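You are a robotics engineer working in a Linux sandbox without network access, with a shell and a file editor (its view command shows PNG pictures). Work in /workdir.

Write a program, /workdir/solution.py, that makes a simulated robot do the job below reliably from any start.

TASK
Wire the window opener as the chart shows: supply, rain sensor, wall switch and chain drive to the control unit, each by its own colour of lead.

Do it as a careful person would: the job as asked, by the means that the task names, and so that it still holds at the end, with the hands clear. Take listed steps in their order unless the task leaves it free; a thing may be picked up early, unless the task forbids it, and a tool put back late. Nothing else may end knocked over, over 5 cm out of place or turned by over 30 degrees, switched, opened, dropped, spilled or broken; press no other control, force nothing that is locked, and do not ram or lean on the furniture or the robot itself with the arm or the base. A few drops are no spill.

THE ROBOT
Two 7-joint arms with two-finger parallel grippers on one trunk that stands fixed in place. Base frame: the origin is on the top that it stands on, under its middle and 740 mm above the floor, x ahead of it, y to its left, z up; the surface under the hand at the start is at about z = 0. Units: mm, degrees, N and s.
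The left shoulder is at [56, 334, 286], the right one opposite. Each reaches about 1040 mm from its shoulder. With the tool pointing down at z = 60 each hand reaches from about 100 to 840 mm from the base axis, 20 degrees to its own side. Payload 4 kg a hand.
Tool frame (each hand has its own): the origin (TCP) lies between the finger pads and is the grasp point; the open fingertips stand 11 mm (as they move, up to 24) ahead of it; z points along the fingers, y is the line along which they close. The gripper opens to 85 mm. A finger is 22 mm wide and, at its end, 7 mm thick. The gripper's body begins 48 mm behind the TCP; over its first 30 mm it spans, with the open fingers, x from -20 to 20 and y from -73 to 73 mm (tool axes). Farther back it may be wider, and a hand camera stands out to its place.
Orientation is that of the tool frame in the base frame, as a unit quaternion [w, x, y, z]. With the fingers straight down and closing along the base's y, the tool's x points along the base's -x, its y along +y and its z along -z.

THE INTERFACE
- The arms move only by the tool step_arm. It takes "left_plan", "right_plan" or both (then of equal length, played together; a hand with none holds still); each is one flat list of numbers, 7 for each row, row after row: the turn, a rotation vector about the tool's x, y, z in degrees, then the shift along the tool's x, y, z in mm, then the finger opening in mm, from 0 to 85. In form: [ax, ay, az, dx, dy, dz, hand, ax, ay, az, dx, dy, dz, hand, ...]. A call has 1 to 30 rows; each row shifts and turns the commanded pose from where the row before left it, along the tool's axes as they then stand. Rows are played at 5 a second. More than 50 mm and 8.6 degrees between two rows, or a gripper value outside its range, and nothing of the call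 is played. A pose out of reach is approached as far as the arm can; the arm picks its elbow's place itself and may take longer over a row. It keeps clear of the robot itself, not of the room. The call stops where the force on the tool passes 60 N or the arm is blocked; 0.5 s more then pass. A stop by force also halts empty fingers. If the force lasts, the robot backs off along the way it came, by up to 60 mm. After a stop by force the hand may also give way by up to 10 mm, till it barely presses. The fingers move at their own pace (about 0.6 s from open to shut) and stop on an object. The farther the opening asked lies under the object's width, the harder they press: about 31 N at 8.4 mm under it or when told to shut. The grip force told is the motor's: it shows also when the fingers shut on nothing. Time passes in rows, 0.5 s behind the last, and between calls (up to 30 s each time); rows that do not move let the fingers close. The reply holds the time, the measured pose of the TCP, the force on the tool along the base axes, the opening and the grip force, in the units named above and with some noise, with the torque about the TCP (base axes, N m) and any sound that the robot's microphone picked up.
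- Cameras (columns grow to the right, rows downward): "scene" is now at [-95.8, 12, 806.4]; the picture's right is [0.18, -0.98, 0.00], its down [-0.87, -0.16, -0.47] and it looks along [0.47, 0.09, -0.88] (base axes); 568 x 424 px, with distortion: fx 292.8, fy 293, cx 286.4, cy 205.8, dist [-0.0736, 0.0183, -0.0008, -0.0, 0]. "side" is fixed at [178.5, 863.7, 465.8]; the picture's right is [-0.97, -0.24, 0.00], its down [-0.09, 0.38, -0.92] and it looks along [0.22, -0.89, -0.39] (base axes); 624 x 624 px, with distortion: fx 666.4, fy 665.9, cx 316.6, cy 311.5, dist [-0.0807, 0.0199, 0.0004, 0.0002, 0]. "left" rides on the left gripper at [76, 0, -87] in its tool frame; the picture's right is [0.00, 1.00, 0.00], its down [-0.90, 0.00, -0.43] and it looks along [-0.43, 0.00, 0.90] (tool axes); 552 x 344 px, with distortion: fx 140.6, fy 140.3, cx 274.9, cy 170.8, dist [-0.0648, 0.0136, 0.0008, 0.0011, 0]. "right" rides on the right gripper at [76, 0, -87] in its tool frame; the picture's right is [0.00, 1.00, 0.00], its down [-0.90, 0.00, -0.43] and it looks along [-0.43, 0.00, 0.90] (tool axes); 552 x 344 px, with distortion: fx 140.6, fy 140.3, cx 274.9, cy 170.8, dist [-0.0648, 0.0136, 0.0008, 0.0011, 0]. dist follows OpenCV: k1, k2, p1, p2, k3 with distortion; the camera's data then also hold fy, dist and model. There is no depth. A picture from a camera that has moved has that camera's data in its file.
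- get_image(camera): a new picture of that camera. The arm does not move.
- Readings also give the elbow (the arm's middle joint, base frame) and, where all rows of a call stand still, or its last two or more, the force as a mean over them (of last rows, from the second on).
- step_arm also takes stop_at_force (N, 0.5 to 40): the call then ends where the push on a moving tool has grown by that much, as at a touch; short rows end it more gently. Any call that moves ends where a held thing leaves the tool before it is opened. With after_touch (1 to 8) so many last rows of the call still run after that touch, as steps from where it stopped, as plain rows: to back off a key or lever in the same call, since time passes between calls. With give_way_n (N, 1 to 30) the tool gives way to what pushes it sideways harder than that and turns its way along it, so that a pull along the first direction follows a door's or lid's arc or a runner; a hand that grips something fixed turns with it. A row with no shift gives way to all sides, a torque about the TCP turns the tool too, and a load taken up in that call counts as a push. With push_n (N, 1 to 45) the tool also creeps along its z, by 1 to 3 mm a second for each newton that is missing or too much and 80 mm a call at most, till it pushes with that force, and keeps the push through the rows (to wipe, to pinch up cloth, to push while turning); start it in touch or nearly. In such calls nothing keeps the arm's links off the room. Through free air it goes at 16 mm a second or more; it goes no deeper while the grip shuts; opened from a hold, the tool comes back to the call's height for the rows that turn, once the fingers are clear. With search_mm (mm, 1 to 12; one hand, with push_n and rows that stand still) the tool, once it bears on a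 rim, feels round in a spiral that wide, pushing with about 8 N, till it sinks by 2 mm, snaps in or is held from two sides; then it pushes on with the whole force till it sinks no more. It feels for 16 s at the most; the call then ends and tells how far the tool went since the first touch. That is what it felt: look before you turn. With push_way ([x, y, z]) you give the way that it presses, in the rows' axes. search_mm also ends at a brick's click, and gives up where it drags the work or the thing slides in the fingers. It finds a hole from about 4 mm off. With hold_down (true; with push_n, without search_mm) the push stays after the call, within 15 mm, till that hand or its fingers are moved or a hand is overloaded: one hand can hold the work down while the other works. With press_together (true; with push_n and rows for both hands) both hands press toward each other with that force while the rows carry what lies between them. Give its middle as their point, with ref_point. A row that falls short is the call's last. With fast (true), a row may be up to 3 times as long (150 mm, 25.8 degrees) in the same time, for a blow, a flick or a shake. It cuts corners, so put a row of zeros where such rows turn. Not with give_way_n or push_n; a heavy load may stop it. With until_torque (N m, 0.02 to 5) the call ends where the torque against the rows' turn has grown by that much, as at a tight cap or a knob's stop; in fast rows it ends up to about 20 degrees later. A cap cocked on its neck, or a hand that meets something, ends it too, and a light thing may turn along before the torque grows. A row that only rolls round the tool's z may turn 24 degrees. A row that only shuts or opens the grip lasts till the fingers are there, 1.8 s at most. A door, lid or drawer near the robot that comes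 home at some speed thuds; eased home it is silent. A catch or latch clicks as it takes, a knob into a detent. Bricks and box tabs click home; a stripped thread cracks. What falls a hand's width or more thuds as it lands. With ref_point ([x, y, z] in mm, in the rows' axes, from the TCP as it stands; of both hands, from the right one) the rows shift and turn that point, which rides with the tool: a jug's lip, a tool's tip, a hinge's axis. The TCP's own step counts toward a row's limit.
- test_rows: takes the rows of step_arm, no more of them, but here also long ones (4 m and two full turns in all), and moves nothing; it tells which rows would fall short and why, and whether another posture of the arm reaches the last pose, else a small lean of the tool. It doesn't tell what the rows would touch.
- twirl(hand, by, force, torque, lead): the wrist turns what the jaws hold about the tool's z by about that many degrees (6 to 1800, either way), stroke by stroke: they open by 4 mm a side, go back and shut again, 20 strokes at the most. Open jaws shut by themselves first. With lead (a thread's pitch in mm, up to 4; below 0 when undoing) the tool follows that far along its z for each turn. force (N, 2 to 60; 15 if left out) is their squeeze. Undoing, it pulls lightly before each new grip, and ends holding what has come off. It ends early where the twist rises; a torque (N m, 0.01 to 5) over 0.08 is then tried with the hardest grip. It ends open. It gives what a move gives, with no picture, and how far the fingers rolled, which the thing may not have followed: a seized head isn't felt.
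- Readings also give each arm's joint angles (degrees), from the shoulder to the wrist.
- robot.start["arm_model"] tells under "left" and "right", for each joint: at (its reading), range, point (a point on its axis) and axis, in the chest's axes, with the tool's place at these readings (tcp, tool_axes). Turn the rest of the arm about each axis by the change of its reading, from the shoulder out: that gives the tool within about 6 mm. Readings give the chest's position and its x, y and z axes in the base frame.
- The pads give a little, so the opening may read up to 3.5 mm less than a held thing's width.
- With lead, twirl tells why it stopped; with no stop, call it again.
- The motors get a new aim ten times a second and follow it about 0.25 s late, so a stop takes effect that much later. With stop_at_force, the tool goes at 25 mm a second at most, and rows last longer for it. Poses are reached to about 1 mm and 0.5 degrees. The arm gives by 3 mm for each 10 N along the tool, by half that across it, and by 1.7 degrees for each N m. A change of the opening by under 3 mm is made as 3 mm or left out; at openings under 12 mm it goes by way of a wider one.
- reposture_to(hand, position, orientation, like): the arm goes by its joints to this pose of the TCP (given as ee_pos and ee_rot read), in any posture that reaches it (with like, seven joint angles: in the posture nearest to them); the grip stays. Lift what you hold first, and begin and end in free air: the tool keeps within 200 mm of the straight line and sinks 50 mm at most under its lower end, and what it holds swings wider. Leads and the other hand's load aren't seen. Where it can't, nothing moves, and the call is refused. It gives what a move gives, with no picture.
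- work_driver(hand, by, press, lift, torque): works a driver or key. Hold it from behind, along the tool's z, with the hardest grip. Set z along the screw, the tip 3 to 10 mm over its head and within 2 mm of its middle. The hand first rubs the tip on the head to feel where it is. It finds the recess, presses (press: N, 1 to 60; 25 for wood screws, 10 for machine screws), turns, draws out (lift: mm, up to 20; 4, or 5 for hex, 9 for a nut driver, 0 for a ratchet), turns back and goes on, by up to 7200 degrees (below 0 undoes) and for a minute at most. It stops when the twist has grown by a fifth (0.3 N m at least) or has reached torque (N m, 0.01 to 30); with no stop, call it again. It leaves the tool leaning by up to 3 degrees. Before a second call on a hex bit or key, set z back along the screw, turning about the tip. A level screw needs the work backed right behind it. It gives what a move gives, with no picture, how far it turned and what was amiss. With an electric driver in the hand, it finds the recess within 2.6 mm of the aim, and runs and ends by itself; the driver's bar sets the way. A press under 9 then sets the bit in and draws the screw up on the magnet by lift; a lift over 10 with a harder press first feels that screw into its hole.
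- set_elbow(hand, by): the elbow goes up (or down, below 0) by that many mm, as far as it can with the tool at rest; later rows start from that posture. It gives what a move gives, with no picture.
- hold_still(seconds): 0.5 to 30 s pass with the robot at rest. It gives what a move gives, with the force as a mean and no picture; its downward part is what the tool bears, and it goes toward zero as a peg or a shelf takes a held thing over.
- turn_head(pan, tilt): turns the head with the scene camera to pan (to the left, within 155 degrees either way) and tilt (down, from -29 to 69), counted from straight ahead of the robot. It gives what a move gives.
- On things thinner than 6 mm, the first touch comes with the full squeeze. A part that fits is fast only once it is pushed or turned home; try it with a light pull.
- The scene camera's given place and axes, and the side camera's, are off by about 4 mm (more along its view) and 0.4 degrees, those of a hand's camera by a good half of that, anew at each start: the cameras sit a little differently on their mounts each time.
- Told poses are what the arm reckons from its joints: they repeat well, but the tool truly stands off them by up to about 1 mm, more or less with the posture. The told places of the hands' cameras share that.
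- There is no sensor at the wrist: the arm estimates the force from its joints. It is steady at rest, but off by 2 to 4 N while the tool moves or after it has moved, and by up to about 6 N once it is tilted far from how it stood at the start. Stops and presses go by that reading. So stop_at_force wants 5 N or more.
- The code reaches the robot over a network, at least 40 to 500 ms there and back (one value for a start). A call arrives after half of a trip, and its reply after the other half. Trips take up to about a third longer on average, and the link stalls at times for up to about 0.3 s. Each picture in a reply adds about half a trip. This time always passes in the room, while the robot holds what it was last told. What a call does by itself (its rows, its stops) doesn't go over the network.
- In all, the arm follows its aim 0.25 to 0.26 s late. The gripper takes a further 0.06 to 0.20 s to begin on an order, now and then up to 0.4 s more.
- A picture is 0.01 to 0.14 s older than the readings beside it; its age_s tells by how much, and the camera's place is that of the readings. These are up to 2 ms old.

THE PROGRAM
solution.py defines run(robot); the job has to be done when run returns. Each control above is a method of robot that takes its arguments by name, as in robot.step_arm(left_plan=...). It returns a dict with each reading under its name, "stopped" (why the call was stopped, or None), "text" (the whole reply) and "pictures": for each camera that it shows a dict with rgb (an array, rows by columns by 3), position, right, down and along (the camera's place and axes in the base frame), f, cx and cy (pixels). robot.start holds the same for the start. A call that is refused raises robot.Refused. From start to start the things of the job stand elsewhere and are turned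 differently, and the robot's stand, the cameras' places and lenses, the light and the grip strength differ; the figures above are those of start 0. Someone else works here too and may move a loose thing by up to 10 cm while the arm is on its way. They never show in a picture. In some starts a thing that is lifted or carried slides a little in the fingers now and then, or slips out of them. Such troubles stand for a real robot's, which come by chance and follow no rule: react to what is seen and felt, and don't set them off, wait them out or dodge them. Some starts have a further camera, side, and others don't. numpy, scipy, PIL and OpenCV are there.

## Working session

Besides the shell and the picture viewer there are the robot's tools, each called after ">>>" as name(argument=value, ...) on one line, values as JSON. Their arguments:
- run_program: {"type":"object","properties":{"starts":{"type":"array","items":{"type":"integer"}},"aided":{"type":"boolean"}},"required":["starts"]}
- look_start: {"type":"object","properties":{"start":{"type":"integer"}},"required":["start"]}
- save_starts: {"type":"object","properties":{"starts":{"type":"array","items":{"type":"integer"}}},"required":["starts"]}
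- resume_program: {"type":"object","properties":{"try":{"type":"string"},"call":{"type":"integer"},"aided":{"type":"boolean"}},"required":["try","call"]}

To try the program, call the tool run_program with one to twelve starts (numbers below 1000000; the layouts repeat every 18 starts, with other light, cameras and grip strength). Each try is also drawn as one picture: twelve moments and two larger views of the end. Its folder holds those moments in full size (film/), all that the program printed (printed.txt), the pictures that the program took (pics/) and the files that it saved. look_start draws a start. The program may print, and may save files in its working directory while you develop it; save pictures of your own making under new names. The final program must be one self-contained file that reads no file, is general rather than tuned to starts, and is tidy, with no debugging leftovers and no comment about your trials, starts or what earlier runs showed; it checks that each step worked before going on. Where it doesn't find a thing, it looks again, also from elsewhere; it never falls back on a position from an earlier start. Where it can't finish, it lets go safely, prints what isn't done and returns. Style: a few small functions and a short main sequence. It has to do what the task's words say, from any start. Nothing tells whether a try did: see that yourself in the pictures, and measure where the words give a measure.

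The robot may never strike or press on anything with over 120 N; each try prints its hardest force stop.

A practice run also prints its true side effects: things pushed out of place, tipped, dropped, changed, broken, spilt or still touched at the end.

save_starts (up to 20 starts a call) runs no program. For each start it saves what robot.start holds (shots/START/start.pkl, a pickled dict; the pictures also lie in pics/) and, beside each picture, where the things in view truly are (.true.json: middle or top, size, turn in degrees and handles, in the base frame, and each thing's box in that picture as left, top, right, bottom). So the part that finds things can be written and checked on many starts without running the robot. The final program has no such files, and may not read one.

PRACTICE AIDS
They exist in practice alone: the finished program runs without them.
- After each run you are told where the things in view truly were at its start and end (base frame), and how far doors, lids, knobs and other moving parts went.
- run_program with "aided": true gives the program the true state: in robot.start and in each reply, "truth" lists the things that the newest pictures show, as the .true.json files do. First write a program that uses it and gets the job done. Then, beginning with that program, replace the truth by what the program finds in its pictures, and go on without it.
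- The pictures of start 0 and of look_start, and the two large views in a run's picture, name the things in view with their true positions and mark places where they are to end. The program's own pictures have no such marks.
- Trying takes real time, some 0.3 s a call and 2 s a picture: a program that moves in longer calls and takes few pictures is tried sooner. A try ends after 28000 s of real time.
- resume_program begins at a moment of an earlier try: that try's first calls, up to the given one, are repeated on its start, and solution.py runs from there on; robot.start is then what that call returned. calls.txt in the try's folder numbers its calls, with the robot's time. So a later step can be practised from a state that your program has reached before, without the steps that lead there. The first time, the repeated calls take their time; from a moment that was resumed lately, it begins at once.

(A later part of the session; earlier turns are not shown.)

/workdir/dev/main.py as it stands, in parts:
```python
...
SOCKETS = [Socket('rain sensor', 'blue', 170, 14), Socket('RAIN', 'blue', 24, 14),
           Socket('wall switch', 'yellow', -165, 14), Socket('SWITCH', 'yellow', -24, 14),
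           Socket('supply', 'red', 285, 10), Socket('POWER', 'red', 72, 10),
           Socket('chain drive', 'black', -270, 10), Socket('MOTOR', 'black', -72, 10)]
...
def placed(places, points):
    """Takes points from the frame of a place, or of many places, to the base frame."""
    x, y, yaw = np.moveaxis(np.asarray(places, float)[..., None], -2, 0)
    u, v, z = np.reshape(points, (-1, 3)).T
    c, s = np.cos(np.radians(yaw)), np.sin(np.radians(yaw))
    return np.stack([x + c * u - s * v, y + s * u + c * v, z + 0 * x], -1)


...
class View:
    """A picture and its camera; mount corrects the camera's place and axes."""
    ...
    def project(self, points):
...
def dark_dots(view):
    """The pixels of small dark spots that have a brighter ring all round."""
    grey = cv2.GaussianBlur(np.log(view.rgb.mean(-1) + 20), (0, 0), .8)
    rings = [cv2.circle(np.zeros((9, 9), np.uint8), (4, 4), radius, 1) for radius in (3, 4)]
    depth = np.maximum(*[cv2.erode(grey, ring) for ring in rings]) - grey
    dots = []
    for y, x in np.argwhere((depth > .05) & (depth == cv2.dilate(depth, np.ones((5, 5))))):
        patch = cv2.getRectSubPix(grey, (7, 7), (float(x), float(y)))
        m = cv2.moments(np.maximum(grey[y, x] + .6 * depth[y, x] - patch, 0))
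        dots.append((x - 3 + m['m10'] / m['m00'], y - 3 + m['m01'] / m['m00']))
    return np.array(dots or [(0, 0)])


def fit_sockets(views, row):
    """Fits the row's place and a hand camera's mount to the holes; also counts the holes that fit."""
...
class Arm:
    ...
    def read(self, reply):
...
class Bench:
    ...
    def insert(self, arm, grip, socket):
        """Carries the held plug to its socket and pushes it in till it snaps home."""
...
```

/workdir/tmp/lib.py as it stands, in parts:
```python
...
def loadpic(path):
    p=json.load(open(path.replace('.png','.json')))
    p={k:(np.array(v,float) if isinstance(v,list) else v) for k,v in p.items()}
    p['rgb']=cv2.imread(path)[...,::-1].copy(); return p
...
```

View /workdir/runs/008_start12/film.png

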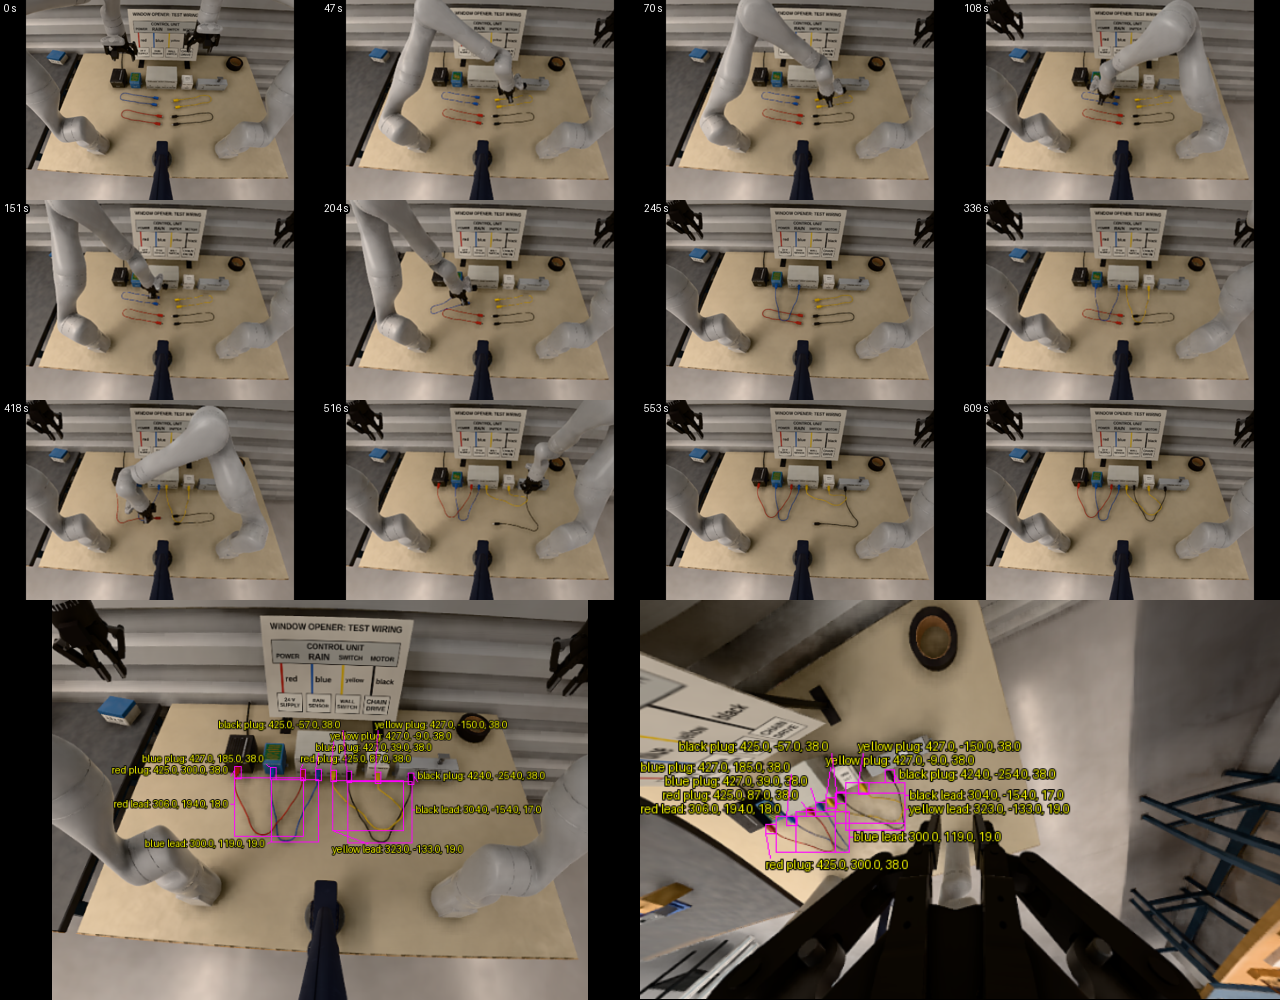

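```bash
cd /workdir; cut -c1-200 runs/008_start12/printed.txt | sed -n 1,135p
```

```text
# find_row (.) -> [441.5  13.   -1.2]
  1 t2 step_ l n3 [415.  198.2 380.  180.    0.   -0. ] F[ 0.5  1.  -1.4] g29.9 j[-12  12 -41  82   8  88 152] 
  2 t4 step_ l n8 [411.  477.6 429.5 180.    0.3  -0. ] F[-0.4 -0.2 -0.5] g29.9 j[-72  27 -84  72  27 103 176] 
  3 t14 repos l n0 [411.5 477.9 430.4  22.   -0.1  -0.1] F[-1.   1.5 -1.1] g29.9 j[-23  10   0  73   0  97   1] 
  4 t15 step_ r n1 [ 431.5 -157.8  379.8 -180.    -0.2   -0.3] F[-0.5  0.5 -0.4] g29.6 j[ -4  17 -41  77  11  89 145] 
  5 t18 step_ r n9 [ 413.1 -476.2  430.8 -179.8    0.    -0.1] F[-0.9 -0.9 -0.4] g29.6 j[-71  27 -84  72  28 103 175] 
  6 t28 repos r n0 [ 412.3 -477.5  430.6  -22.1   -0.1    0.1] F[-0.1  0.2  0.7] g29.6 j[-7  9 20 74 -3 97  4] 
  7 t30 turn_  red[196, 29, 8] red[243, 21, 8] blu[319, 52, 8] blu[366, 44, 8] yel[305, -87, 8] yel[352, -76, 8] bla[196, -76, 8] bla[243, -68, 8]
  8 t0 get_i scene red[196, 29, 8] red[243, 21, 8] blu[319, 52, 8] blu[366, 44, 8] yel[305, -87, 8] yel[352, -76, 8] bla[196, -76, 8] bla[243, -68, 8]
# find_row (.) -> [441.5  12.4  -0.9]
  9 t34 step_ l n12 [339.3 134.3 133.5  79.2  -0.   15.2] F[ 0.7  1.5 -0.8] g29.9 j[  51   24    6  114   13   51 -133] 
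  10 t34 step_ l n2 [338.1 134.3  69.7  79.2  -0.   15.2] F[ 1.7 -0.3  1. ] g29.9 j[  51   32    7  118   14   39 -136] 
  11 t35 step_ l n1 [337.8 134.3  70.4  79.1   0.1  15.1] F[ 1.5 -0.5  0.8] g29.9 j[  51   32    7  118   14   39 -136] 
  12 t0 get_i left red[196, 29, 8] red[243, 21, 8] blu[319, 52, 8] blu[366, 44, 8] yel[305, -87, 8] yel[352, -76, 8] bla[196, -76, 8] bla[243, -68, 8]
  13 t37 step_ l n4 [335.4  -5.6  69.3  79.1  -0.   15. ] F[ 0.  -0.3 -1.4] g29.9 j[  60   41    4   97   10   53 -143] 
  14 t38 step_ l n1 [335.7  -5.5  69.8  79.   -0.1  14.8] F[ 0.   0.8 -1.3] g29.9 j[  60   41    4   97   10   53 -142] 
  15 t0 get_i left red[196, 29, 8] red[243, 21, 8] blu[319, 52, 8] blu[366, 44, 8] yel[305, -87, 8] yel[352, -76, 8] bla[196, -76, 8] bla[243, -68, 8]
  16 t40 step_ l n4 [ 334.7 -146.    70.2   79.1   -0.    15. ] F[-0.9  0.6 -1.1] g29.9 j[  67   54    4   66    6   71 -146] 
  17 t42 step_ l n1 [ 334.7 -146.    70.2   79.1   -0.    15. ] F[-0.9  0.3 -1.2] g29.9 j[  67   54    4   66    6   71 -146] 
  18 t0 get_i left red[196, 29, 8] red[243, 21, 8] blu[319, 52, 8] blu[366, 44, 8] yel[305, -87, 8] yel[352, -76, 8] bla[196, -76, 8] bla[243, -68, 8]
  19 t47 step_ l n23 [ 334.8 -146.2   69.9  -80.8    0.2   14.8] F[0.  1.5 0.3] g29.9 j[ 30  49 -43  98  47  36 -15] 
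  20 t48 step_ l n1 [ 334.5 -146.4   70.   -80.7    0.2   14.8] F[-0.1  1.4  0. ] g29.9 j[ 31  49 -43  98  47  36 -15] 
  21 t0 get_i left red[196, 29, 8] red[243, 21, 8] blu[319, 52, 8] blu[366, 44, 8] yel[305, -87, 8] yel[352, -76, 8] bla[196, -76, 8] bla[243, -68, 8]
  22 t50 step_ l n4 [336.4  -5.2  69.4 -81.   -0.2  15.1] F[ 0.3  1.2 -0.8] g29.9 j[ 14  40 -43 119  49  24 -10] 
  23 t50 step_ l n1 [336.   -5.8  69.2 -81.   -0.2  15. ] F[ 0.1  1.  -0.8] g29.9 j[ 14  40 -43 119  49  24 -10] 
  24 t0 get_i left red[196, 29, 8] red[243, 21, 8] blu[319, 52, 8] blu[366, 44, 8] yel[305, -87, 8] yel[352, -76, 8] bla[196, -76, 8] bla[243, -68, 8]
  25 t52 step_ l n4 [339.  134.5  70.2 -81.    0.   15.2] F[ 1.2  0.2 -0.9] g29.9 j[-12  36 -49 133  52  18   4] 
  26 t53 step_ l n1 [339.1 133.7  70.3 -81.1   0.   15.1] F[ 1.1 -0.1 -0.2] g29.9 j[-12  36 -49 133  52  18   4] 
  27 t0 get_i left red[196, 29, 8] red[243, 21, 8] blu[319, 52, 8] blu[366, 44, 8] yel[305, -87, 8] yel[352, -76, 8] bla[196, -76, 8] bla[243, -68, 8]
# fit_sockets ((.,.,.,.,.,.),[441.5  12.4  -0.9]) -> ([432.9  17.2   0.2],[ 3.1  4.8 -1.8  0.8 -0.6 -0.2],3)
  28 t59 step_ l n23 [318.9 134.9  55.   79.2   0.2  14.7] F[-0.6 -0.1 -1.2] g29.9 j[  74   37   36  122  -14   36 -109] 
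  29 t60 step_ l n1 [319.3 134.7  54.6  79.1   0.1  14.7] F[-0.8 -0.5 -1.1] g29.9 j[  74   37   36  122  -14   35 -109] 
  30 t0 get_i left red[196, 29, 8] red[243, 21, 8] blu[319, 52, 8] blu[366, 44, 8] yel[305, -87, 8] yel[352, -76, 8] bla[196, -76, 8] bla[243, -68, 8]
  31 t62 step_ l n4 [315.6  -5.8  54.6  79.1   0.1  15.4] F[-0.1 -0.1 -0.3] g29.9 j[  82   46   35  100  -17   52 -121] 
  32 t62 step_ l n1 [315.6  -5.5  54.6  79.1   0.1  15.3] F[-0.2  0.2 -0.4] g29.9 j[  82   46   35  100  -17   52 -121] 
  33 t0 get_i left red[196, 29, 8] red[243, 21, 8] blu[319, 52, 8] blu[366, 44, 8] yel[305, -87, 8] yel[352, -76, 8] bla[196, -76, 8] bla[243, -68, 8]
  34 t64 step_ l n4 [ 314.  -145.6   55.1   79.2   -0.1   14.9] F[-0.1  1.  -1.7] g29.9 j[  82   58   34   70  -19   70 -131] 
  35 t65 step_ l n1 [ 313.8 -145.4   55.6   79.2   -0.1   14.9] F[-0.4  0.7 -1.8] g29.9 j[  83   57   34   71  -19   70 -130] 
  36 t0 get_i left red[196, 29, 8] red[243, 21, 8] blu[319, 52, 8] blu[366, 44, 8] yel[305, -87, 8] yel[352, -76, 8] bla[196, -76, 8] bla[243, -68, 8]
  37 t70 step_ l n23 [ 314.5 -146.    56.1  -81.     0.    15.1] F[ 1.   0.  -1.4] g29.9 j[ 44  43 -23 101  24  25   2] 
  38 t71 step_ l n1 [ 314.4 -145.5   55.7  -81.     0.    15.1] F[ 0.9  2.3 -0.8] g29.9 j[ 44  43 -23 102  24  25   2] 
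  39 t0 get_i left red[196, 29, 8] red[243, 21, 8] blu[319, 52, 8] blu[366, 44, 8] yel[305, -87, 8] yel[352, -76, 8] bla[196, -76, 8] bla[243, -68, 8]
  40 t73 step_ l n4 [315.7  -5.7  55.5 -81.    0.1  15.2] F[-0.9  0.5 -0.2] g29.9 j[ 29  35 -24 123  26  12   8] 
  41 t74 step_ l n1 [315.7  -5.8  55.4 -81.    0.   15.1] F[-0.8  0.1 -0.2] g29.9 j[ 29  35 -24 123  26  13   8] 
  42 t0 get_i left red[196, 29, 8] red[243, 21, 8] blu[319, 52, 8] blu[366, 44, 8] yel[305, -87, 8] yel[352, -76, 8] bla[196, -76, 8] bla[243, -68, 8]
# fit_sockets ((.,.,.,.,.,.,.,.,.,.,.),[441.5  12.4  -0.9]) -> ([439.7  14.6   0. ],[ 0.9  1.1  3.1 -0.1  0.   0.3],28)
  43 t76 step_ l n4 [316.3  -6.1 135.5 -81.    0.2  15.1] F[-0.7  1.7 -1.1] g29.9 j[ 18  27 -38 118  19  28  14] 
  44 t80 step_ l n15 [411.4 477.7 431.   22.    0.2  -0.3] F[0.6 1.5 0.7] g29.9 j[-28  10  -7  73   2  98   0] 
  45 t85 step_ r n18 [335.8 134.6 135.9  79.2   0.1  15.3] F[ 1.2  0.5 -0.6] g29.6 j[ 42  35 -20  98  10  36  14] 
  46 t86 step_ r n2 [337.9 133.9  69.8  79.2  -0.1  14.9] F[ 1.6 -0.5 -0.5] g29.6 j[ 44  41 -17 101  12  26  12] 
  47 t86 step_ r n1 [338.3 133.2  70.   79.2  -0.1  14.9] F[ 1.9 -0.8 -0.7] g29.6 j[ 44  41 -17 101  12  26  12] 
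  48 t0 get_i right red[196, 29, 8] red[243, 21, 8] blu[319, 52, 8] blu[366, 44, 8] yel[305, -87, 8] yel[352, -76, 8] bla[196, -76, 8] bla[243, -68, 8]
  49 t88 step_ r n4 [336.   -5.7  70.1  79.2  -0.2  15. ] F[ 1.2 -0.2  0.3] g29.6 j[ 27  33 -22 122  14  15  22] 
  50 t89 step_ r n1 [336.2  -5.5  70.6  79.2  -0.2  14.9] F[ 1.3 -0.2  0.9] g29.6 j[ 27  33 -22 121  14  16  22] 
  51 t0 get_i right red[196, 29, 8] red[243, 21, 8] blu[319, 52, 8] blu[366, 44, 8] yel[305, -87, 8] yel[352, -76, 8] bla[196, -76, 8] bla[243, -68, 8]
  52 t91 step_ r n4 [ 333.6 -146.1   69.5   79.2    0.2   14.9] F[2.5 1.3 0. ] g29.6 j[ -3  30 -32 135  17  11  37] 
  53 t91 step_ r n1 [ 333.7 -146.2   69.4   79.2    0.2   14.8] F[2.4 1.  0.6] g29.6 j[ -3  30 -32 135  17  11  37] 
  54 t0 get_i right red[196, 29, 8] red[243, 21, 8] blu[319, 52, 8] blu[366, 44, 8] yel[305, -87, 8] yel[352, -76, 8] bla[196, -76, 8] bla[243, -68, 8]
  55 t97 step_ r n23 [ 334.5 -145.7   69.3  -81.1    0.1   14.6] F[ 0.2 -0.7  0.1] g29.6 j[ 88  48  66 121 -40  48 -80] 
  56 t98 step_ r n1 [ 334.2 -145.6   69.3  -81.1    0.1   14.6] F[ 0.1 -0.6  0.1] g29.6 j[ 88  48  66 122 -40  48 -80] 
  57 t0 get_i right red[196, 29, 8] red[243, 21, 8] blu[319, 52, 8] blu[366, 44, 8] yel[305, -87, 8] yel[352, -76, 8] bla[196, -76, 8] bla[243, -68, 8]
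  58 t99 step_ r n4 [336.   -5.6  69.8 -80.9   0.1  15.3] F[ 0.   0.5 -0.3] g29.6 j[ 93  56  64  99 -40  65 -98] 
  59 t100 step_ r n1 [336.1  -6.3  69.9 -81.1   0.   15.1] F[ 0.1  0.6 -0.1] g29.6 j[ 93  56  64 100 -40  64 -98] 
  60 t0 get_i right red[196, 29, 8] red[243, 21, 8] blu[319, 52, 8] blu[366, 44, 8] yel[305, -87, 8] yel[352, -76, 8] bla[196, -76, 8] bla[243, -68, 8]
  61 t102 step_ r n4 [336.9 134.3  69.8 -81.1  -0.1  15.5] F[ 0.  -0.2 -0.5] g29.6 j[  90   66   62   70  -42   81 -115] 
  62 t102 step_ r n1 [337.2 133.9  70.2 -81.    0.   15.1] F[-0.3  0.1  0.1] g29.6 j[  90   65   62   70  -42   81 -115] 
  63 t0 get_i right red[196, 29, 8] red[243, 21, 8] blu[319, 52, 8] blu[366, 44, 8] yel[305, -87, 8] yel[352, -76, 8] bla[196, -76, 8] bla[243, -68, 8]
# fit_sockets ((.,.,.,.,.,.),[441.5  12.4  -0.9]) -> ([439.7  13.7  -0.1],[-3.4 -0.3 -7.1 -0.4  3.2  0.5],8)
  64 t108 step_ r n23 [318.4 134.9  54.9  79.5  -0.1  15.2] F[ 1.7  0.9 -0.3] g29.6 j[ 58  40   1 104 -16  23  36] 
  65 t109 step_ r n1 [318.6 134.7  54.8  79.4   0.   15.3] F[ 1.6  1.  -0.2] g29.6 j[ 58  40   1 104 -16  23  36] 
  66 t0 get_i right red[196, 29, 8] red[243, 21, 8] blu[319, 52, 8] blu[366, 44, 8] yel[305, -87, 8] yel[352, -76, 8] bla[196, -76, 8] bla[243, -68, 8]
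  67 t111 step_ r n4 [316.   -5.5  56.1  79.2   0.4  15.1] F[0.9 1.1 0.9] g29.6 j[ 37  32 -10 125 -15  11  48] 
  68 t112 step_ r n1 [316.   -5.4  56.1  79.2   0.3  14.9] F[0.6 1.3 0.5] g29.6 j[ 38  32 -10 125 -15  12  48] 
  69 t0 get_i right red[196, 29, 8] red[243, 21, 8] blu[319, 52, 8] blu[366, 44, 8] yel[305, -87, 8] yel[352, -76, 8] bla[196, -76, 8] bla[243, -68, 8]
  70 t117 step_ r n23 [ 313.7 -145.9   54.4  -81.3    0.4   14.9] F[0.  0.9 1.3] g29.6 j[ 93  54  72 125 -50  52 -72] 
  71 t118 step_ r n1 [ 313.6 -145.9   54.4  -81.1    0.4   14.9] F[-0.3  1.   1.1] g29.6 j[ 93  54  72 125 -50  52 -72] 
  72 t0 get_i right red[196, 29, 8] red[243, 21, 8] blu[319, 52, 8] blu[366, 44, 8] yel[305, -87, 8] yel[352, -76, 8] bla[196, -76, 8] bla[243, -68, 8]
  73 t119 step_ r n4 [315.9  -5.2  53.7 -81.1  -0.2  15.6] F[ 1.4  1.1 -0.5] g29.6 j[ 98  62  71 102 -48  68 -94] 
  74 t120 step_ r n1 [316.   -5.6  54.2 -81.1  -0.1  15.3] F[1.2 0.8 0. ] g29.6 j[ 98  62  71 102 -48  68 -93] 
  75 t0 get_i right red[196, 29, 8] red[243, 21, 8] blu[319, 52, 8] blu[366, 44, 8] yel[305, -87, 8] yel[352, -76, 8] bla[196, -76, 8] bla[243, -68, 8]
  76 t122 step_ r n4 [317.7 134.   55.2 -80.8  -0.1  15. ] F[-0.1  0.   0.1] g29.6 j[  94   69   69   73  -49   83 -112] 
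  77 t123 step_ r n1 [317.8 133.9  56.  -80.7   0.   14.8] F[0.  0.7 0.4] g29.6 j[  95   69   69   74  -49   82 -111] 
  78 t0 get_i right red[196, 29, 8] red[243, 21, 8] blu[319, 52, 8] blu[366, 44, 8] yel[305, -87, 8] yel[352, -76, 8] bla[196, -76, 8] bla[243, -68, 8]
# fit_sockets ((.,.,.,.,.,.,.,.,.,.,.),[441.5  12.4  -0.9]) -> ([440.4  14.9  -0.1],[-5.4  0.9 -7.9 -0.3  3.6  0.7],18)
  79 t125 step_ r n4 [318.1 134.7 134.9 -80.7   0.   14.6] F[ 0.7 -0.1  0. ] g29.6 j[  94   63   71   69  -44   89 -113] 
  80 t130 step_ r n18 [ 413.6 -477.4  431.7  -22.    -0.2   -0.1] F[0.6 0.  0.3] g29.6 j[108 -16 115  74  15  99 -12] 
  81 t136 repos r n0 [ 411.7 -478.2  429.7  -22.1    0.     0.1] F[0.2 0.1 0.5] g29.6 j[-4 10 24 74 -4 97  5] 
  82 t0 get_i scene red[196, 29, 8] red[243, 21, 8] blu[319, 52, 8] blu[366, 44, 8] yel[305, -87, 8] yel[352, -76, 8] bla[196, -76, 8] bla[243, -68, 8]
# loose_plugs () -> ({red:([-241.3   11.5  -99.1],[-194.     4.5  -98.3]),blue:([-71.5  29.7 -99.1],[-118.3   37.   -98.4]),yellow:([-131.2 -104.2  100.1],[-85.8 -92.5 105.4]),black:([-240.5  -92.2   
# plan ((left,right),[-71.5  29.7 -99.1],rain sensor,.) -> (left,G(-4,0,r8,t12,o30,d23.3))
  83 t140 step_ l n18 [375.2  82.6 133.2 -99.1  -0.1  11.8] F[0.3 1.9 0.4] g29.9 j[  1  29 -38 114  11  38  55] 
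  84 t141 step_ l n1 [375.3  83.  133.5 -99.   -0.   11.9] F[ 0.2  0.7 -0.6] g29.9 j[  1  29 -39 114  11  37  55] 
  85 t0 get_i left red[196, 29, 8] red[243, 21, 8] blu[319, 52, 8] blu[366, 44, 8] yel[305, -87, 8] yel[352, -76, 8] bla[196, -76, 8] bla[243, -68, 8]
# inspect (left,G(-4,0,r8,t12,o30,d23.3),[-71.5  29.7 -99.1],blue) -> ([-73.3  31.3 -98.5],.,.)
# plan ((left),[-73.3  31.3 -98.5],rain sensor,.) -> (left,G(-4,0,r8,t12,o30,d23.3))
  86 t143 step_ l n2 [365.2  55.4 115.2 -98.7   7.8  11.7] F[-0.3  0.2 -1.2] g29.9 j[ 14  26 -30 122  18  23  43] 
  87 t144 step_ l n1 [365.   55.5 115.1 -98.7   7.9  11.8] F[ 0.4  0.7 -1.5] g29.9 j[ 14  26 -30 122  18  23  43] 
  88 t144 step_ l n1 [364.4  54.4 114.1 -98.5   8.3  12. ] F[ 0.4  1.  -1.3] g29.9 j[ 14  26 -30 122  18  22  43] 
  89 t145 step_ l n1 [364.7  54.3 114.5 -98.6   8.2  12. ] F[-0.1 -0.1 -1.4] g29.9 j[ 14  26 -30 122  18  22  43] 
  90 t146 step_ l n1 [364.5  55.6 115.4 -98.    8.2  12. ] F[ 0.9  0.2 -1.7] g29.9 j[ 14  26 -30 122  18  22  43] 
  91 t147 step_ l n1 [364.5  55.5 115.5 -98.    8.2  12. ] F[ 1.   0.5 -1.6] g29.9 j[ 14  26 -30 122  18  22  43] 
  92 t148 step_ l n1 [364.9  54.3 114.3 -98.7   7.7  12.1] F[ 0.   0.6 -1.1] g29.9 j[ 13  27 -31 122  18  23  44] 
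  93 t149 step_ l n5 [363.9  56.1  53.9 -98.6   8.   12. ] F[ 0.8  1.1 -1.2] g29.9 j[ 22  34 -20 126  24  10  39] 
  94 t150 step_ l n1 [364.1  55.6  54.2 -98.6   8.2  12. ] F[ 0.9  1.  -0.9] g29.9 j[ 22  34 -20 126  24  10  39] 
  95 t151 step_ l n1 [365.4  54.7  54.4 -98.6   8.2  12. ] F[ 0.4  0.6 -0.5] g29.9 j[ 22  34 -20 125  24  11  39] 
  96 t152 step_ l n1 [365.2  54.8  54.3 -98.6   8.2  12. ] F[ 0.4  0.6 -0.5] g29.9 j[ 22  34 -20 125  24  11  39] 
  97 t153 step_ l n1 [364.2  55.7  54.5 -98.1   7.6  12.1] F[ 0.8  0.5 -1.5] g29.9 j[ 21  34 -21 125  23  11  39] 
  98 t153 step_ l n1 [364.2  55.7  54.3 -98.1   7.6  12.1] F[ 0.8  0.6 -1.5] g29.9 j[ 21  34 -21 125  23  11  39] 
  99 t154 step_ l n1 [365.2  54.5  54.3 -98.6   8.2  12. ] F[ 0.9 -0.4 -0.8] g29.9 j[ 22  34 -20 125  24  11  39] 
  100 t157 step_ l n13 [364.1  54.3  29.7 -98.6   8.2  12. ] F[0.2 1.2 0.2] g29.9 j[ 26  37 -15 126  25   6  38] stop_at_force
  101 t159 step_ l n2 [364.2  54.4  30.1 -98.6   8.1  12. ] F[ 1.  -0.1  2.4] g15.6 j[ 26  37 -16 126  25   6  38] 
  102 t161 step_ l n7 [364.8  54.9  84.7 -98.6   8.1  12. ] F[ 1.3  0.9 -0.5] g15.6 j[ 18  30 -26 124  22  17  40] 
# pick (left,G(-4,0,r8,t12,o30,d23.3),[-73.3  31.3 -98.5]) -> G(-4,0,r8,t12,o30,d23.3)
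  103 t167 step_ l n15 [377.  184.3  85.8   0.1   0.1  12. ] F[-0.1  0.8  0. ] g15.6 j[ 44  23  18 133  -4  14 -24] stop_at_force
  104 t168 step_ l n3 [377.8 185.2  60.6   0.    0.2  12. ] F[-0.3  0.1 -0.8] g15.6 j[ 41  27  15 135  -6   9 -23] 
  105 t169 step_ l n2 [398.1 184.6  60.7   0.2  -0.3  11.7] F[0.4 0.6 0.2] g15.6 j[ 37  28  13 131  -6  11 -21] 
  106 t170 step_ l n1 [397.9 184.5  60.9   0.2  -0.3  11.7] F[0.4 0.3 0. ] g15.6 j[ 37  28  13 131  -6  10 -21] 
  107 t175 step_ l n25 [411.7 185.3  60.9   0.2  -0.   11.5] F[0.3 1.3 0.3] g15.6 j[ 36  29  13 129  -6  12 -20] stop_at_force ["stopped in row 24 (left hand): the force on the tool changed by as much
  108 t177 step_ l n5 [411.9 185.3  61.1   0.1  -0.   11.3] F[-6.9  1.2  5.3] g15.6 j[ 36  29  12 128  -6  13 -20] 
  109 t178 step_ l n5 [412.4 185.3  61.3   0.    0.1  10.8] F[-12.4   1.7   7.6] g15.6 j[ 35  29  12 128  -5  14 -20] 
  110 t180 step_ l n5 [413.3 185.3  61.2  -0.1   0.2  10.3] F[-17.3   2.2   6.8] g15.3 j[ 35  29  12 127  -5  15 -20] 
  111 t181 step_ l n5 [414.3 185.3  61.6  -0.3   0.3  10. ] F[-22.    1.2   7.4] g15.3 j[ 34  29  12 127  -5  15 -19] 
  112 t183 step_ l n5 [418.  185.1  61.3  -0.2   0.1  10.2] F[-23.2   0.4   7. ] g15.3 j[ 34  30  12 127  -5  15 -19]  ['heard: snap']
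  113 t184 step_ l n4 [417.6 185.   60.8   0.1  -0.   11.1] F[-5.1  1.7  0.6] g15.3 j[ 35  29  12 128  -6  13 -20] 
# insert (left,G(-4,0,r0,t12,o30,d23.3),rain sensor) -> None
  114 t186 step_ l n2 [417.6 184.9  60.8   0.1  -0.   11.1] F[ 0.1 -0.7 -0.7] g25.8 j[ 35  29  12 128  -5  13 -20] 
  115 t187 step_ l n4 [419.7 184.3 135.9   0.1  -0.1  11.8] F[ 0.3  1.1 -0.9] g25.8 j[ 40  19  17 123  -2  28 -22] 
  116 t190 step_ l n11 [410.6 478.4 429.4  21.9  -0.1  -0. ] F[ 0.9  0.  -0.3] g25.8 j[ 6 10 37 75 -6 97  8] 
  117 t193 repos l n0 [411.4 478.2 430.3  22.    0.   -0. ] F[-0.8 -0.5 -0.7] g25.8 j[-21  10   2  73   0  97   1] 
  118 t0 get_i scene red[196, 29, 8] red[243, 21, 8] blu[320, 103, 8] blu[427, 185, 38] yel[305, -87, 8] yel[352, -76, 8] bla[196, -76, 8] bla[243, -68, 8]
# loose_plugs () -> ({red:([-241.2   11.2  -99.1],[-194.     4.5  -97.6]),blue:([-118.8   89.   -73.9]),yellow:([-131.  -104.2   98.7],[-85.7 -92.8 105.3]),black:([-240.5  -91.8   97.9],[-194.   -84. 
# plan ((left,right),[-118.8   89.   -73.9],RAIN,.) -> (left,G(-4,0,r0,t12,o30,d20.2))
  119 t197 step_ l n14 [310.5 140.  134.9 -73.8   0.1  12. ] F[ 1.  -0.3  0.1] g25.8 j[  7  14 -25 133  -5  26  46] 
  120 t198 step_ l n1 [310.1 140.1 134.6 -73.6  -0.   12.1] F[ 0.6 -0.1  0.8] g25.8 j[  7  14 -25 133  -5  26  46] 
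  121 t0 get_i left red[196, 29, 8] red[243, 21, 8] blu[320, 103, 8] blu[427, 185, 38] yel[305, -87, 8] yel[352, -76, 8] bla[196, -76, 8] bla[243, -68, 8]
```

```bash
cd /workdir/dev && cat > t5.py <<'E'
import sys,glob; sys.path.insert(0,'/workdir/tmp')
from lib import loadpic
from main import *
d=sys.argv[1]; row=np.array([float(x) for x in sys.argv[2].split(',')]); tiles=[]
for spec in sys.argv[3:]:
    h,k=spec.split(':'); f=sorted(glob.glob(f'/workdir/runs/{d}/pics/*_{h}.png'))[int(k)]
    v=View(loadpic(f)); S=3
    im=cv2.resize(v.picture['rgb'][...,::-1].copy(),None,fx=S,fy=S,interpolation=cv2.INTER_CUBIC)
    for p in dark_dots(v): cv2.circle(im,tuple(np.rint((p+.5)*S-.5).astype(int)),10,(0,255,0),1)
    P=v.project(placed(row,[(0,s.y,38) for s in SOCKETS]))
    for p in P: cv2.circle(im,tuple(np.rint((p+.5)*S-.5).astype(int)),15,(255,0,255),1)
    x=int(np.clip(np.median(P[:,0])*S,130,552*S-130))
    tiles.append(im[:,x-130:x+130])
cv2.imwrite('/workdir/tmp/c.png',np.hstack(tiles))
E
ls ../runs/008_start12/pics | head -8; python3 t5.py 008_start12 440,15,0 left:1 left:2 left:5 right:2 right:5 right:8
```

```text
000_left.json
000_left.png
000_right.json
000_right.png
000_scene.json
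000_scene.png
000_side.json
000_side.png
```

View /workdir/tmp/c.png

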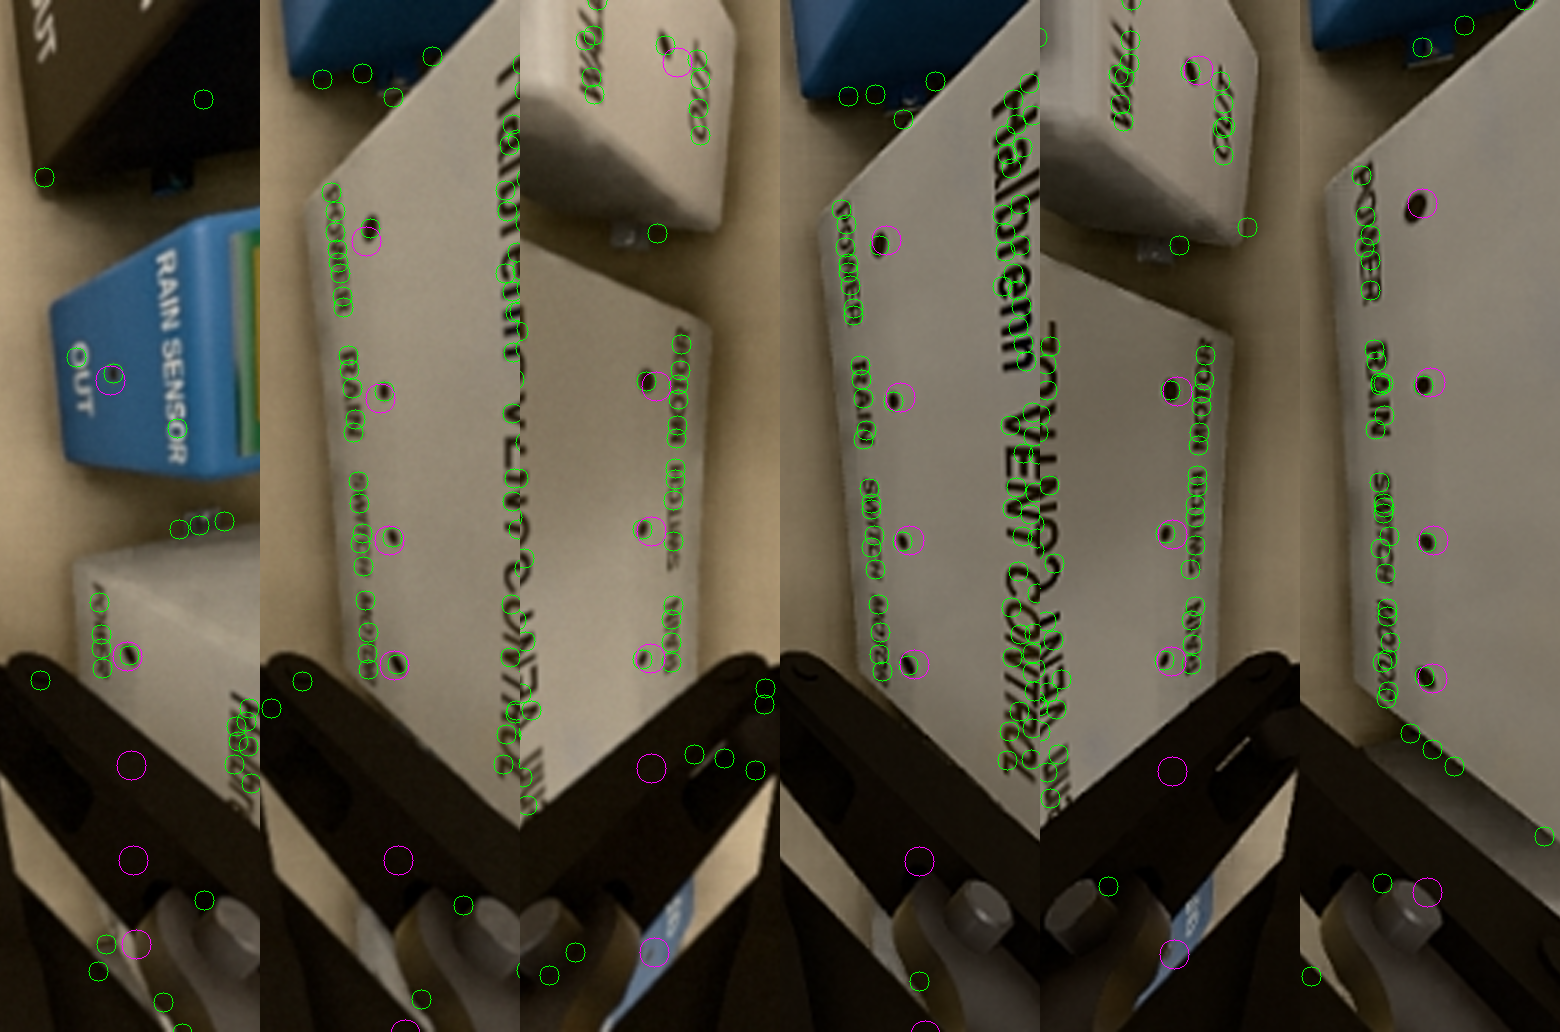

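```bash
cd /workdir/dev && python3 - <<'E'
s=open('main.py').read()
a=s.index("    rings = [cv2.circle"); b=s.index("        patch = cv2.getRectSubPix")
s=s[:a]+'''    ring = cv2.circle(np.zeros((11, 11), np.uint8), (5, 5), 5, 1)
    depth = cv2.erode(grey, ring) - grey
    alone = depth > .6 * (cv2.dilate(grey, ring) - grey)
    dots = []
    for y, x in np.argwhere(alone & (depth > .07) & (depth == cv2.dilate(depth, np.ones((5, 5))))):
'''+s[b:]
open('main.py','w').write(s)
E
cat > t6.py <<'E'
import sys,glob; sys.path.insert(0,'/workdir/tmp')
from lib import loadpic
from main import *
np.set_printoptions(precision=2,suppress=True,linewidth=200)
d=sys.argv[1]; row=np.array([float(x) for x in sys.argv[2].split(',')])
for spec in sys.argv[3:]:
    h,a,b=spec.split(':'); V=[View(loadpic(f)) for f in sorted(glob.glob(f'/workdir/runs/{d}/pics/*_{h}.png'))[int(a):int(b)]]
    r,m,n=fit_sockets(V,row); print(spec,r,m,n,[len(dark_dots(v)) for v in V])
    res={s.name:[] for s in SOCKETS}
    for v in V:
        v.mount=m; D=dark_dots(v)
        for s in SOCKETS:
            p=v.project(placed(r,(0,s.y,38)))[0]; e=D[np.linalg.norm(D-p,axis=1).argmin()]-p
            if np.linalg.norm(e)<3:
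                J=np.stack([v.project(placed(r,(0,s.y+1,38)))[0]-p,v.project(placed(r,(0,s.y,39)))[0]-p],1)
                res[s.name].append(np.linalg.solve(J,e))
    print('   ',' | '.join(f'{k[:6]} {len(x)} {np.mean(x,0)}' for k,x in res.items() if x))
E
python3 t6.py 008_start12 441.5,12.4,-.9 left:1:7 left:7:12 left:1:12 right:1:7 right:7:13 right:1:13; python3 t6.py 004_start0 445,70,0 left:1:26; grep -E '^#|heard|search|: ' ../runs/008_start12/printed.txt | grep -v 'stopped in' | cut -c1-170 | sed -n '12,$p' | grep -v loose_plugs
```

```text
left:1:7 [439.63  14.7    0.05] [ 0.86  1.    3.23 -0.12  0.07  0.28] 15 [6, 6, 7, 4, 7, 7]
    rain s 2 [-0.46  0.41] | RAIN 3 [-0.06  0.27] | wall s 2 [-0.1  -0.22] | SWITCH 3 [-0.08 -0.01] | POWER 2 [-0.21 -0.14] | MOTOR 3 [-0.04  0.12]
left:7:12 [442.05  16.18   0.13] [ 0.19  0.11  0.6  -0.05  0.19  0.01] 3 [7, 7, 7, 4, 5]
    rain s 1 [ 0.55 -0.05] | RAIN 2 [-0.15  0.18] | wall s 2 [-1.24 -0.26] | SWITCH 3 [ 0.1 -0.1] | POWER 1 [-1.54 -0.51] | MOTOR 1 [-1.4  -0.27]
left:1:12 [439.83  14.54   0.  ] [ 0.83  1.11  2.99 -0.07  0.06  0.32] 24 [6, 6, 7, 4, 7, 7, 7, 7, 7, 4, 5]
    rain s 3 [-0.18  0.11] | RAIN 5 [-0.    0.26] | wall s 4 [-0.12 -0.06] | SWITCH 6 [-0.14  0.04] | POWER 3 [-0.4  -0.52] | MOTOR 4 [-0.06  0.01]
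right:1:7 [443.95  11.24  -0.03] [ 0.43  1.14 -6.24  0.49  0.82  1.83] 2 [6, 7, 7, 6, 9, 7]
    rain s 1 [1.17 1.19] | RAIN 3 [-0.52  0.59] | wall s 2 [-0.43  0.32] | SWITCH 2 [-0.32  0.55] | POWER 2 [-1.96 -0.95] | MOTOR 1 [-0.75 -1.8 ]
right:7:13 [476.02  12.68  -0.16] [-62.69   2.3  -23.72   0.31  12.27   4.05] 5 [6, 7, 6, 8, 7, 6]
    rain s 1 [ 0.28 -0.55] | RAIN 3 [-1.82 -0.56] | wall s 2 [ 0.39 -0.26] | SWITCH 2 [0.63 0.25]
right:1:13 [443.89  13.51  -0.08] [-4.3   1.88 -4.68  0.61  1.69  1.  ] 14 [6, 7, 7, 6, 9, 7, 6, 7, 6, 8, 7, 6]
    rain s 4 [0.45 0.41] | RAIN 5 [-0.18  0.27] | wall s 4 [-0.9  -0.48] | SWITCH 4 [-0.78 -0.37] | POWER 1 [0.28 0.03] | MOTOR 2 [1.07 0.16]
left:1:26 [574.62  86.81  -0.24] [ 10.46 250.24 -43.2   38.35   0.05   0.16] 5 [5, 3, 6, 6, 7, 8, 6, 6, 7, 2, 6, 4, 2, 4, 5, 3, 5, 6, 2, 2, 2, 7, 4, 9, 7]
    RAIN 2 [-0.46 -1.66] | SWITCH 5 [-0.38 -0.02] | POWER 1 [ 2.7  -3.58] | chain  3 [-2.54 -1.57]
  112 t183 step_ l n5 [418.  185.1  61.3  -0.2   0.1  10.2] F[-23.2   0.4   7. ] g15.3 j[ 34  30  12 127  -5  15 -19]  ['heard: snap']
# insert (left,G(-4,0,r0,t12,o30,d23.3),rain sensor) -> None
# plan ((left,right),[-118.8   89.   -73.9],RAIN,.) -> (left,G(-4,0,r0,t12,o30,d20.2))
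# inspect (left,G(-4,0,r0,t12,o30,d20.2),[-118.8   89.   -73.9],blue) -> ([-120.3   90.8  -75.5],.,.)
# plan ((left),[-120.3   90.8  -75.5],RAIN,.) -> (left,G(-4,0,r0,t12,o30,d20.2))
# pick (left,G(-4,0,r0,t12,o30,d20.2),[-120.3   90.8  -75.5]) -> G(-4,0,r0,t12,o30,d20.9)
  145 t234 step_ l n5 [417.1  38.8  58.7  -0.    0.   11.1] F[-13.6   1.1   5.2] g15.0 j[ 61  37  24 112 -15  26 -29]  ['heard: snap']
# insert (left,G(-4,0,r0,t12,o30,d20.9),RAIN) -> None
# plan ((left,right),[-85.8 -92.5 105.4],wall switch,.) -> (right,G(-4,0,r0,t12,o30,d20.2))
# inspect (right,G(-4,0,r0,t12,o30,d20.2),[-85.8 -92.5 105.4],yellow) -> ([-79.7 -92.7 104.6],.,.)
# plan ((right),[-79.7 -92.7 104.6],wall switch,.) -> (right,G(-4,0,r0,t12,o30,d20.2))
# pick (right,G(-4,0,r0,t12,o30,d20.2),[-79.7 -92.7 104.6]) -> G(-4,0,r0,t12,o30,d20.4)
# insert (right,G(-4,0,r0,t12,o30,d20.4),wall switch) -> None
# plan ((left,right),[-131.7 -105.    86.9],SWITCH,.) -> (right,G(-4,0,r0,t12,o30,d20.2))
# inspect (right,G(-4,0,r0,t12,o30,d20.2),[-131.7 -105.    86.9],yellow) -> ([-127.5 -106.8   89.1],.,.)
# plan ((right),[-127.5 -106.8   89.1],SWITCH,.) -> (right,G(-4,0,r0,t12,o30,d20.2))
# pick (right,G(-4,0,r0,t12,o30,d20.2),[-127.5 -106.8   89.1]) -> G(-4,0,r0,t12,o30,d20.1)
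  203 t328 step_ r n4 [416.2  -9.5  58.5  -0.   -0.3  11.4] F[-7.7 -1.2  4.7] g15.3 j[ 73  42  38 108 -32  32 -17]  ['heard: snap']
# insert (right,G(-4,0,r0,t12,o30,d20.1),SWITCH) -> None
# plan ((left,right),[-194.2    4.5  -99.8],supply,.) -> (left,G(-4,0,r0,t12,o30,d20.2))
# inspect (left,G(-4,0,r0,t12,o30,d20.2),[-194.2    4.5  -99.8],red) -> ([-196.    6. -100.],.,.)
# plan ((left),[-196.    6. -100.],supply,.) -> (left,G(-4,0,r0,t12,o30,d20.2))
# pick (left,G(-4,0,r0,t12,o30,d20.2),[-196.    6. -100.]) -> G(-4,0,r0,t12,o30,d20.0)
  234 t386 step_ l n5 [417.2 291.9  56.2  -0.1  24.3  11.4] F[-13.8  -3.3   6.6] g15.0 j[ 63  43  49 128 -14  19  -8]  ['heard: snap']
# insert (left,G(-4,0,r24,t12,o30,d20.0),supply) -> None
# plan ((left,right),[-240.    45.8  -87.9],POWER,.) -> (right,G(-4,180,r0,t-12,o30,d20.2))
# inspect (right,G(-4,180,r0,t-12,o30,d20.2),[-240.    45.8  -87.9],red) -> ([-238.    48.8  -88.9],.,.)
# plan ((right),[-238.    48.8  -88.9],POWER,.) -> (right,G(-4,180,r0,t-12,o30,d20.2))
# pick (right,G(-4,180,r0,t-12,o30,d20.2),[-238.    48.8  -88.9]) -> G(-4,180,r0,t-12,o30,d20.2)
# free_spot (right,G(-4,180,r0,t-12,o30,d20.2),[-238.    48.8  -88.9],POWER,.) -> [240.2  32.4  27.3  91.    0.  -12. ]
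# plan ((left,right),[-195.3  -23.5  -87.9],POWER,.) -> (left,G(-4,0,r0,t12,o30,d20.2))
# inspect (left,G(-4,0,r0,t12,o30,d20.2),[-195.3  -23.5  -87.9],red) -> ([-198.   -22.   -89.8],.,.)
# plan ((left),[-198.   -22.   -89.8],POWER,.) -> (left,G(-4,0,r0,t12,o30,d20.2))
# pick (left,G(-4,0,r0,t12,o30,d20.2),[-198.   -22.   -89.8]) -> G(-4,0,r0,t12,o30,d19.6)
  289 t477 step_ l n5 [417.3  86.6  57.4  -0.1   0.4  11.4] F[-13.1   4.3   7.2] g15.0 j[ 50  34  15 118  -3  20 -35]  ['heard: snap']
# insert (left,G(-4,0,r0,t12,o30,d19.6),POWER) -> None
# plan ((left,right),[-194.   -85.    99.4],chain drive,.) -> (right,G(-4,0,r0,t0,o30,d18.0))
# inspect (right,G(-4,0,r0,t0,o30,d18.0),[-194.   -85.    99.4],black) -> ([-189.5  -84.2   97.1],.,.)
# plan ((right),[-189.5  -84.2   97.1],chain drive,.) -> (right,G(-8,0,r0,t0,o30,d18.0))
# pick (right,G(-8,0,r0,t0,o30,d18.0),[-189.5  -84.2   97.1]) -> G(-8,0,r0,t0,o30,d17.5)
  318 t546 step_ r n4 [ 418.2 -254.9   57.5   -1.3   -0.6   -8.3] F[-24.4   1.1   4.9] g15.0 j[ 17  35   8 113  -9  41  -4]  ['heard: snap']
# insert (right,G(-8,0,r0,t0,o30,d17.5),chain drive) -> None
# plan ((left,right),[-241.3  -92.5   92.7],MOTOR,.) -> (left,G(-4,180,r0,t-12,o30,d20.2))
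# inspect (left,G(-4,180,r0,t-12,o30,d20.2),[-241.3  -92.5   92.7],black) -> ([-243.8  -91.7   92.5],.,.)
# plan ((left),[-243.8  -91.7   92.5],MOTOR,.) -> (left,G(-4,180,r0,t-12,o30,d20.2))
# pick (left,G(-4,180,r0,t-12,o30,d20.2),[-243.8  -91.7   92.5]) -> G(-4,180,r0,t-12,o30,d21.2)
  350 t599 step_ l n5 [415.8 -57.1  58.8 179.8  -0.3 -11.4] F[-14.    2.2   4. ] g15.0 j[ 25  53 -48  96  61  55  81]  ['heard: snap']
# insert (left,G(-4,180,r0,t-12,o30,d21.2),MOTOR) -> None
```

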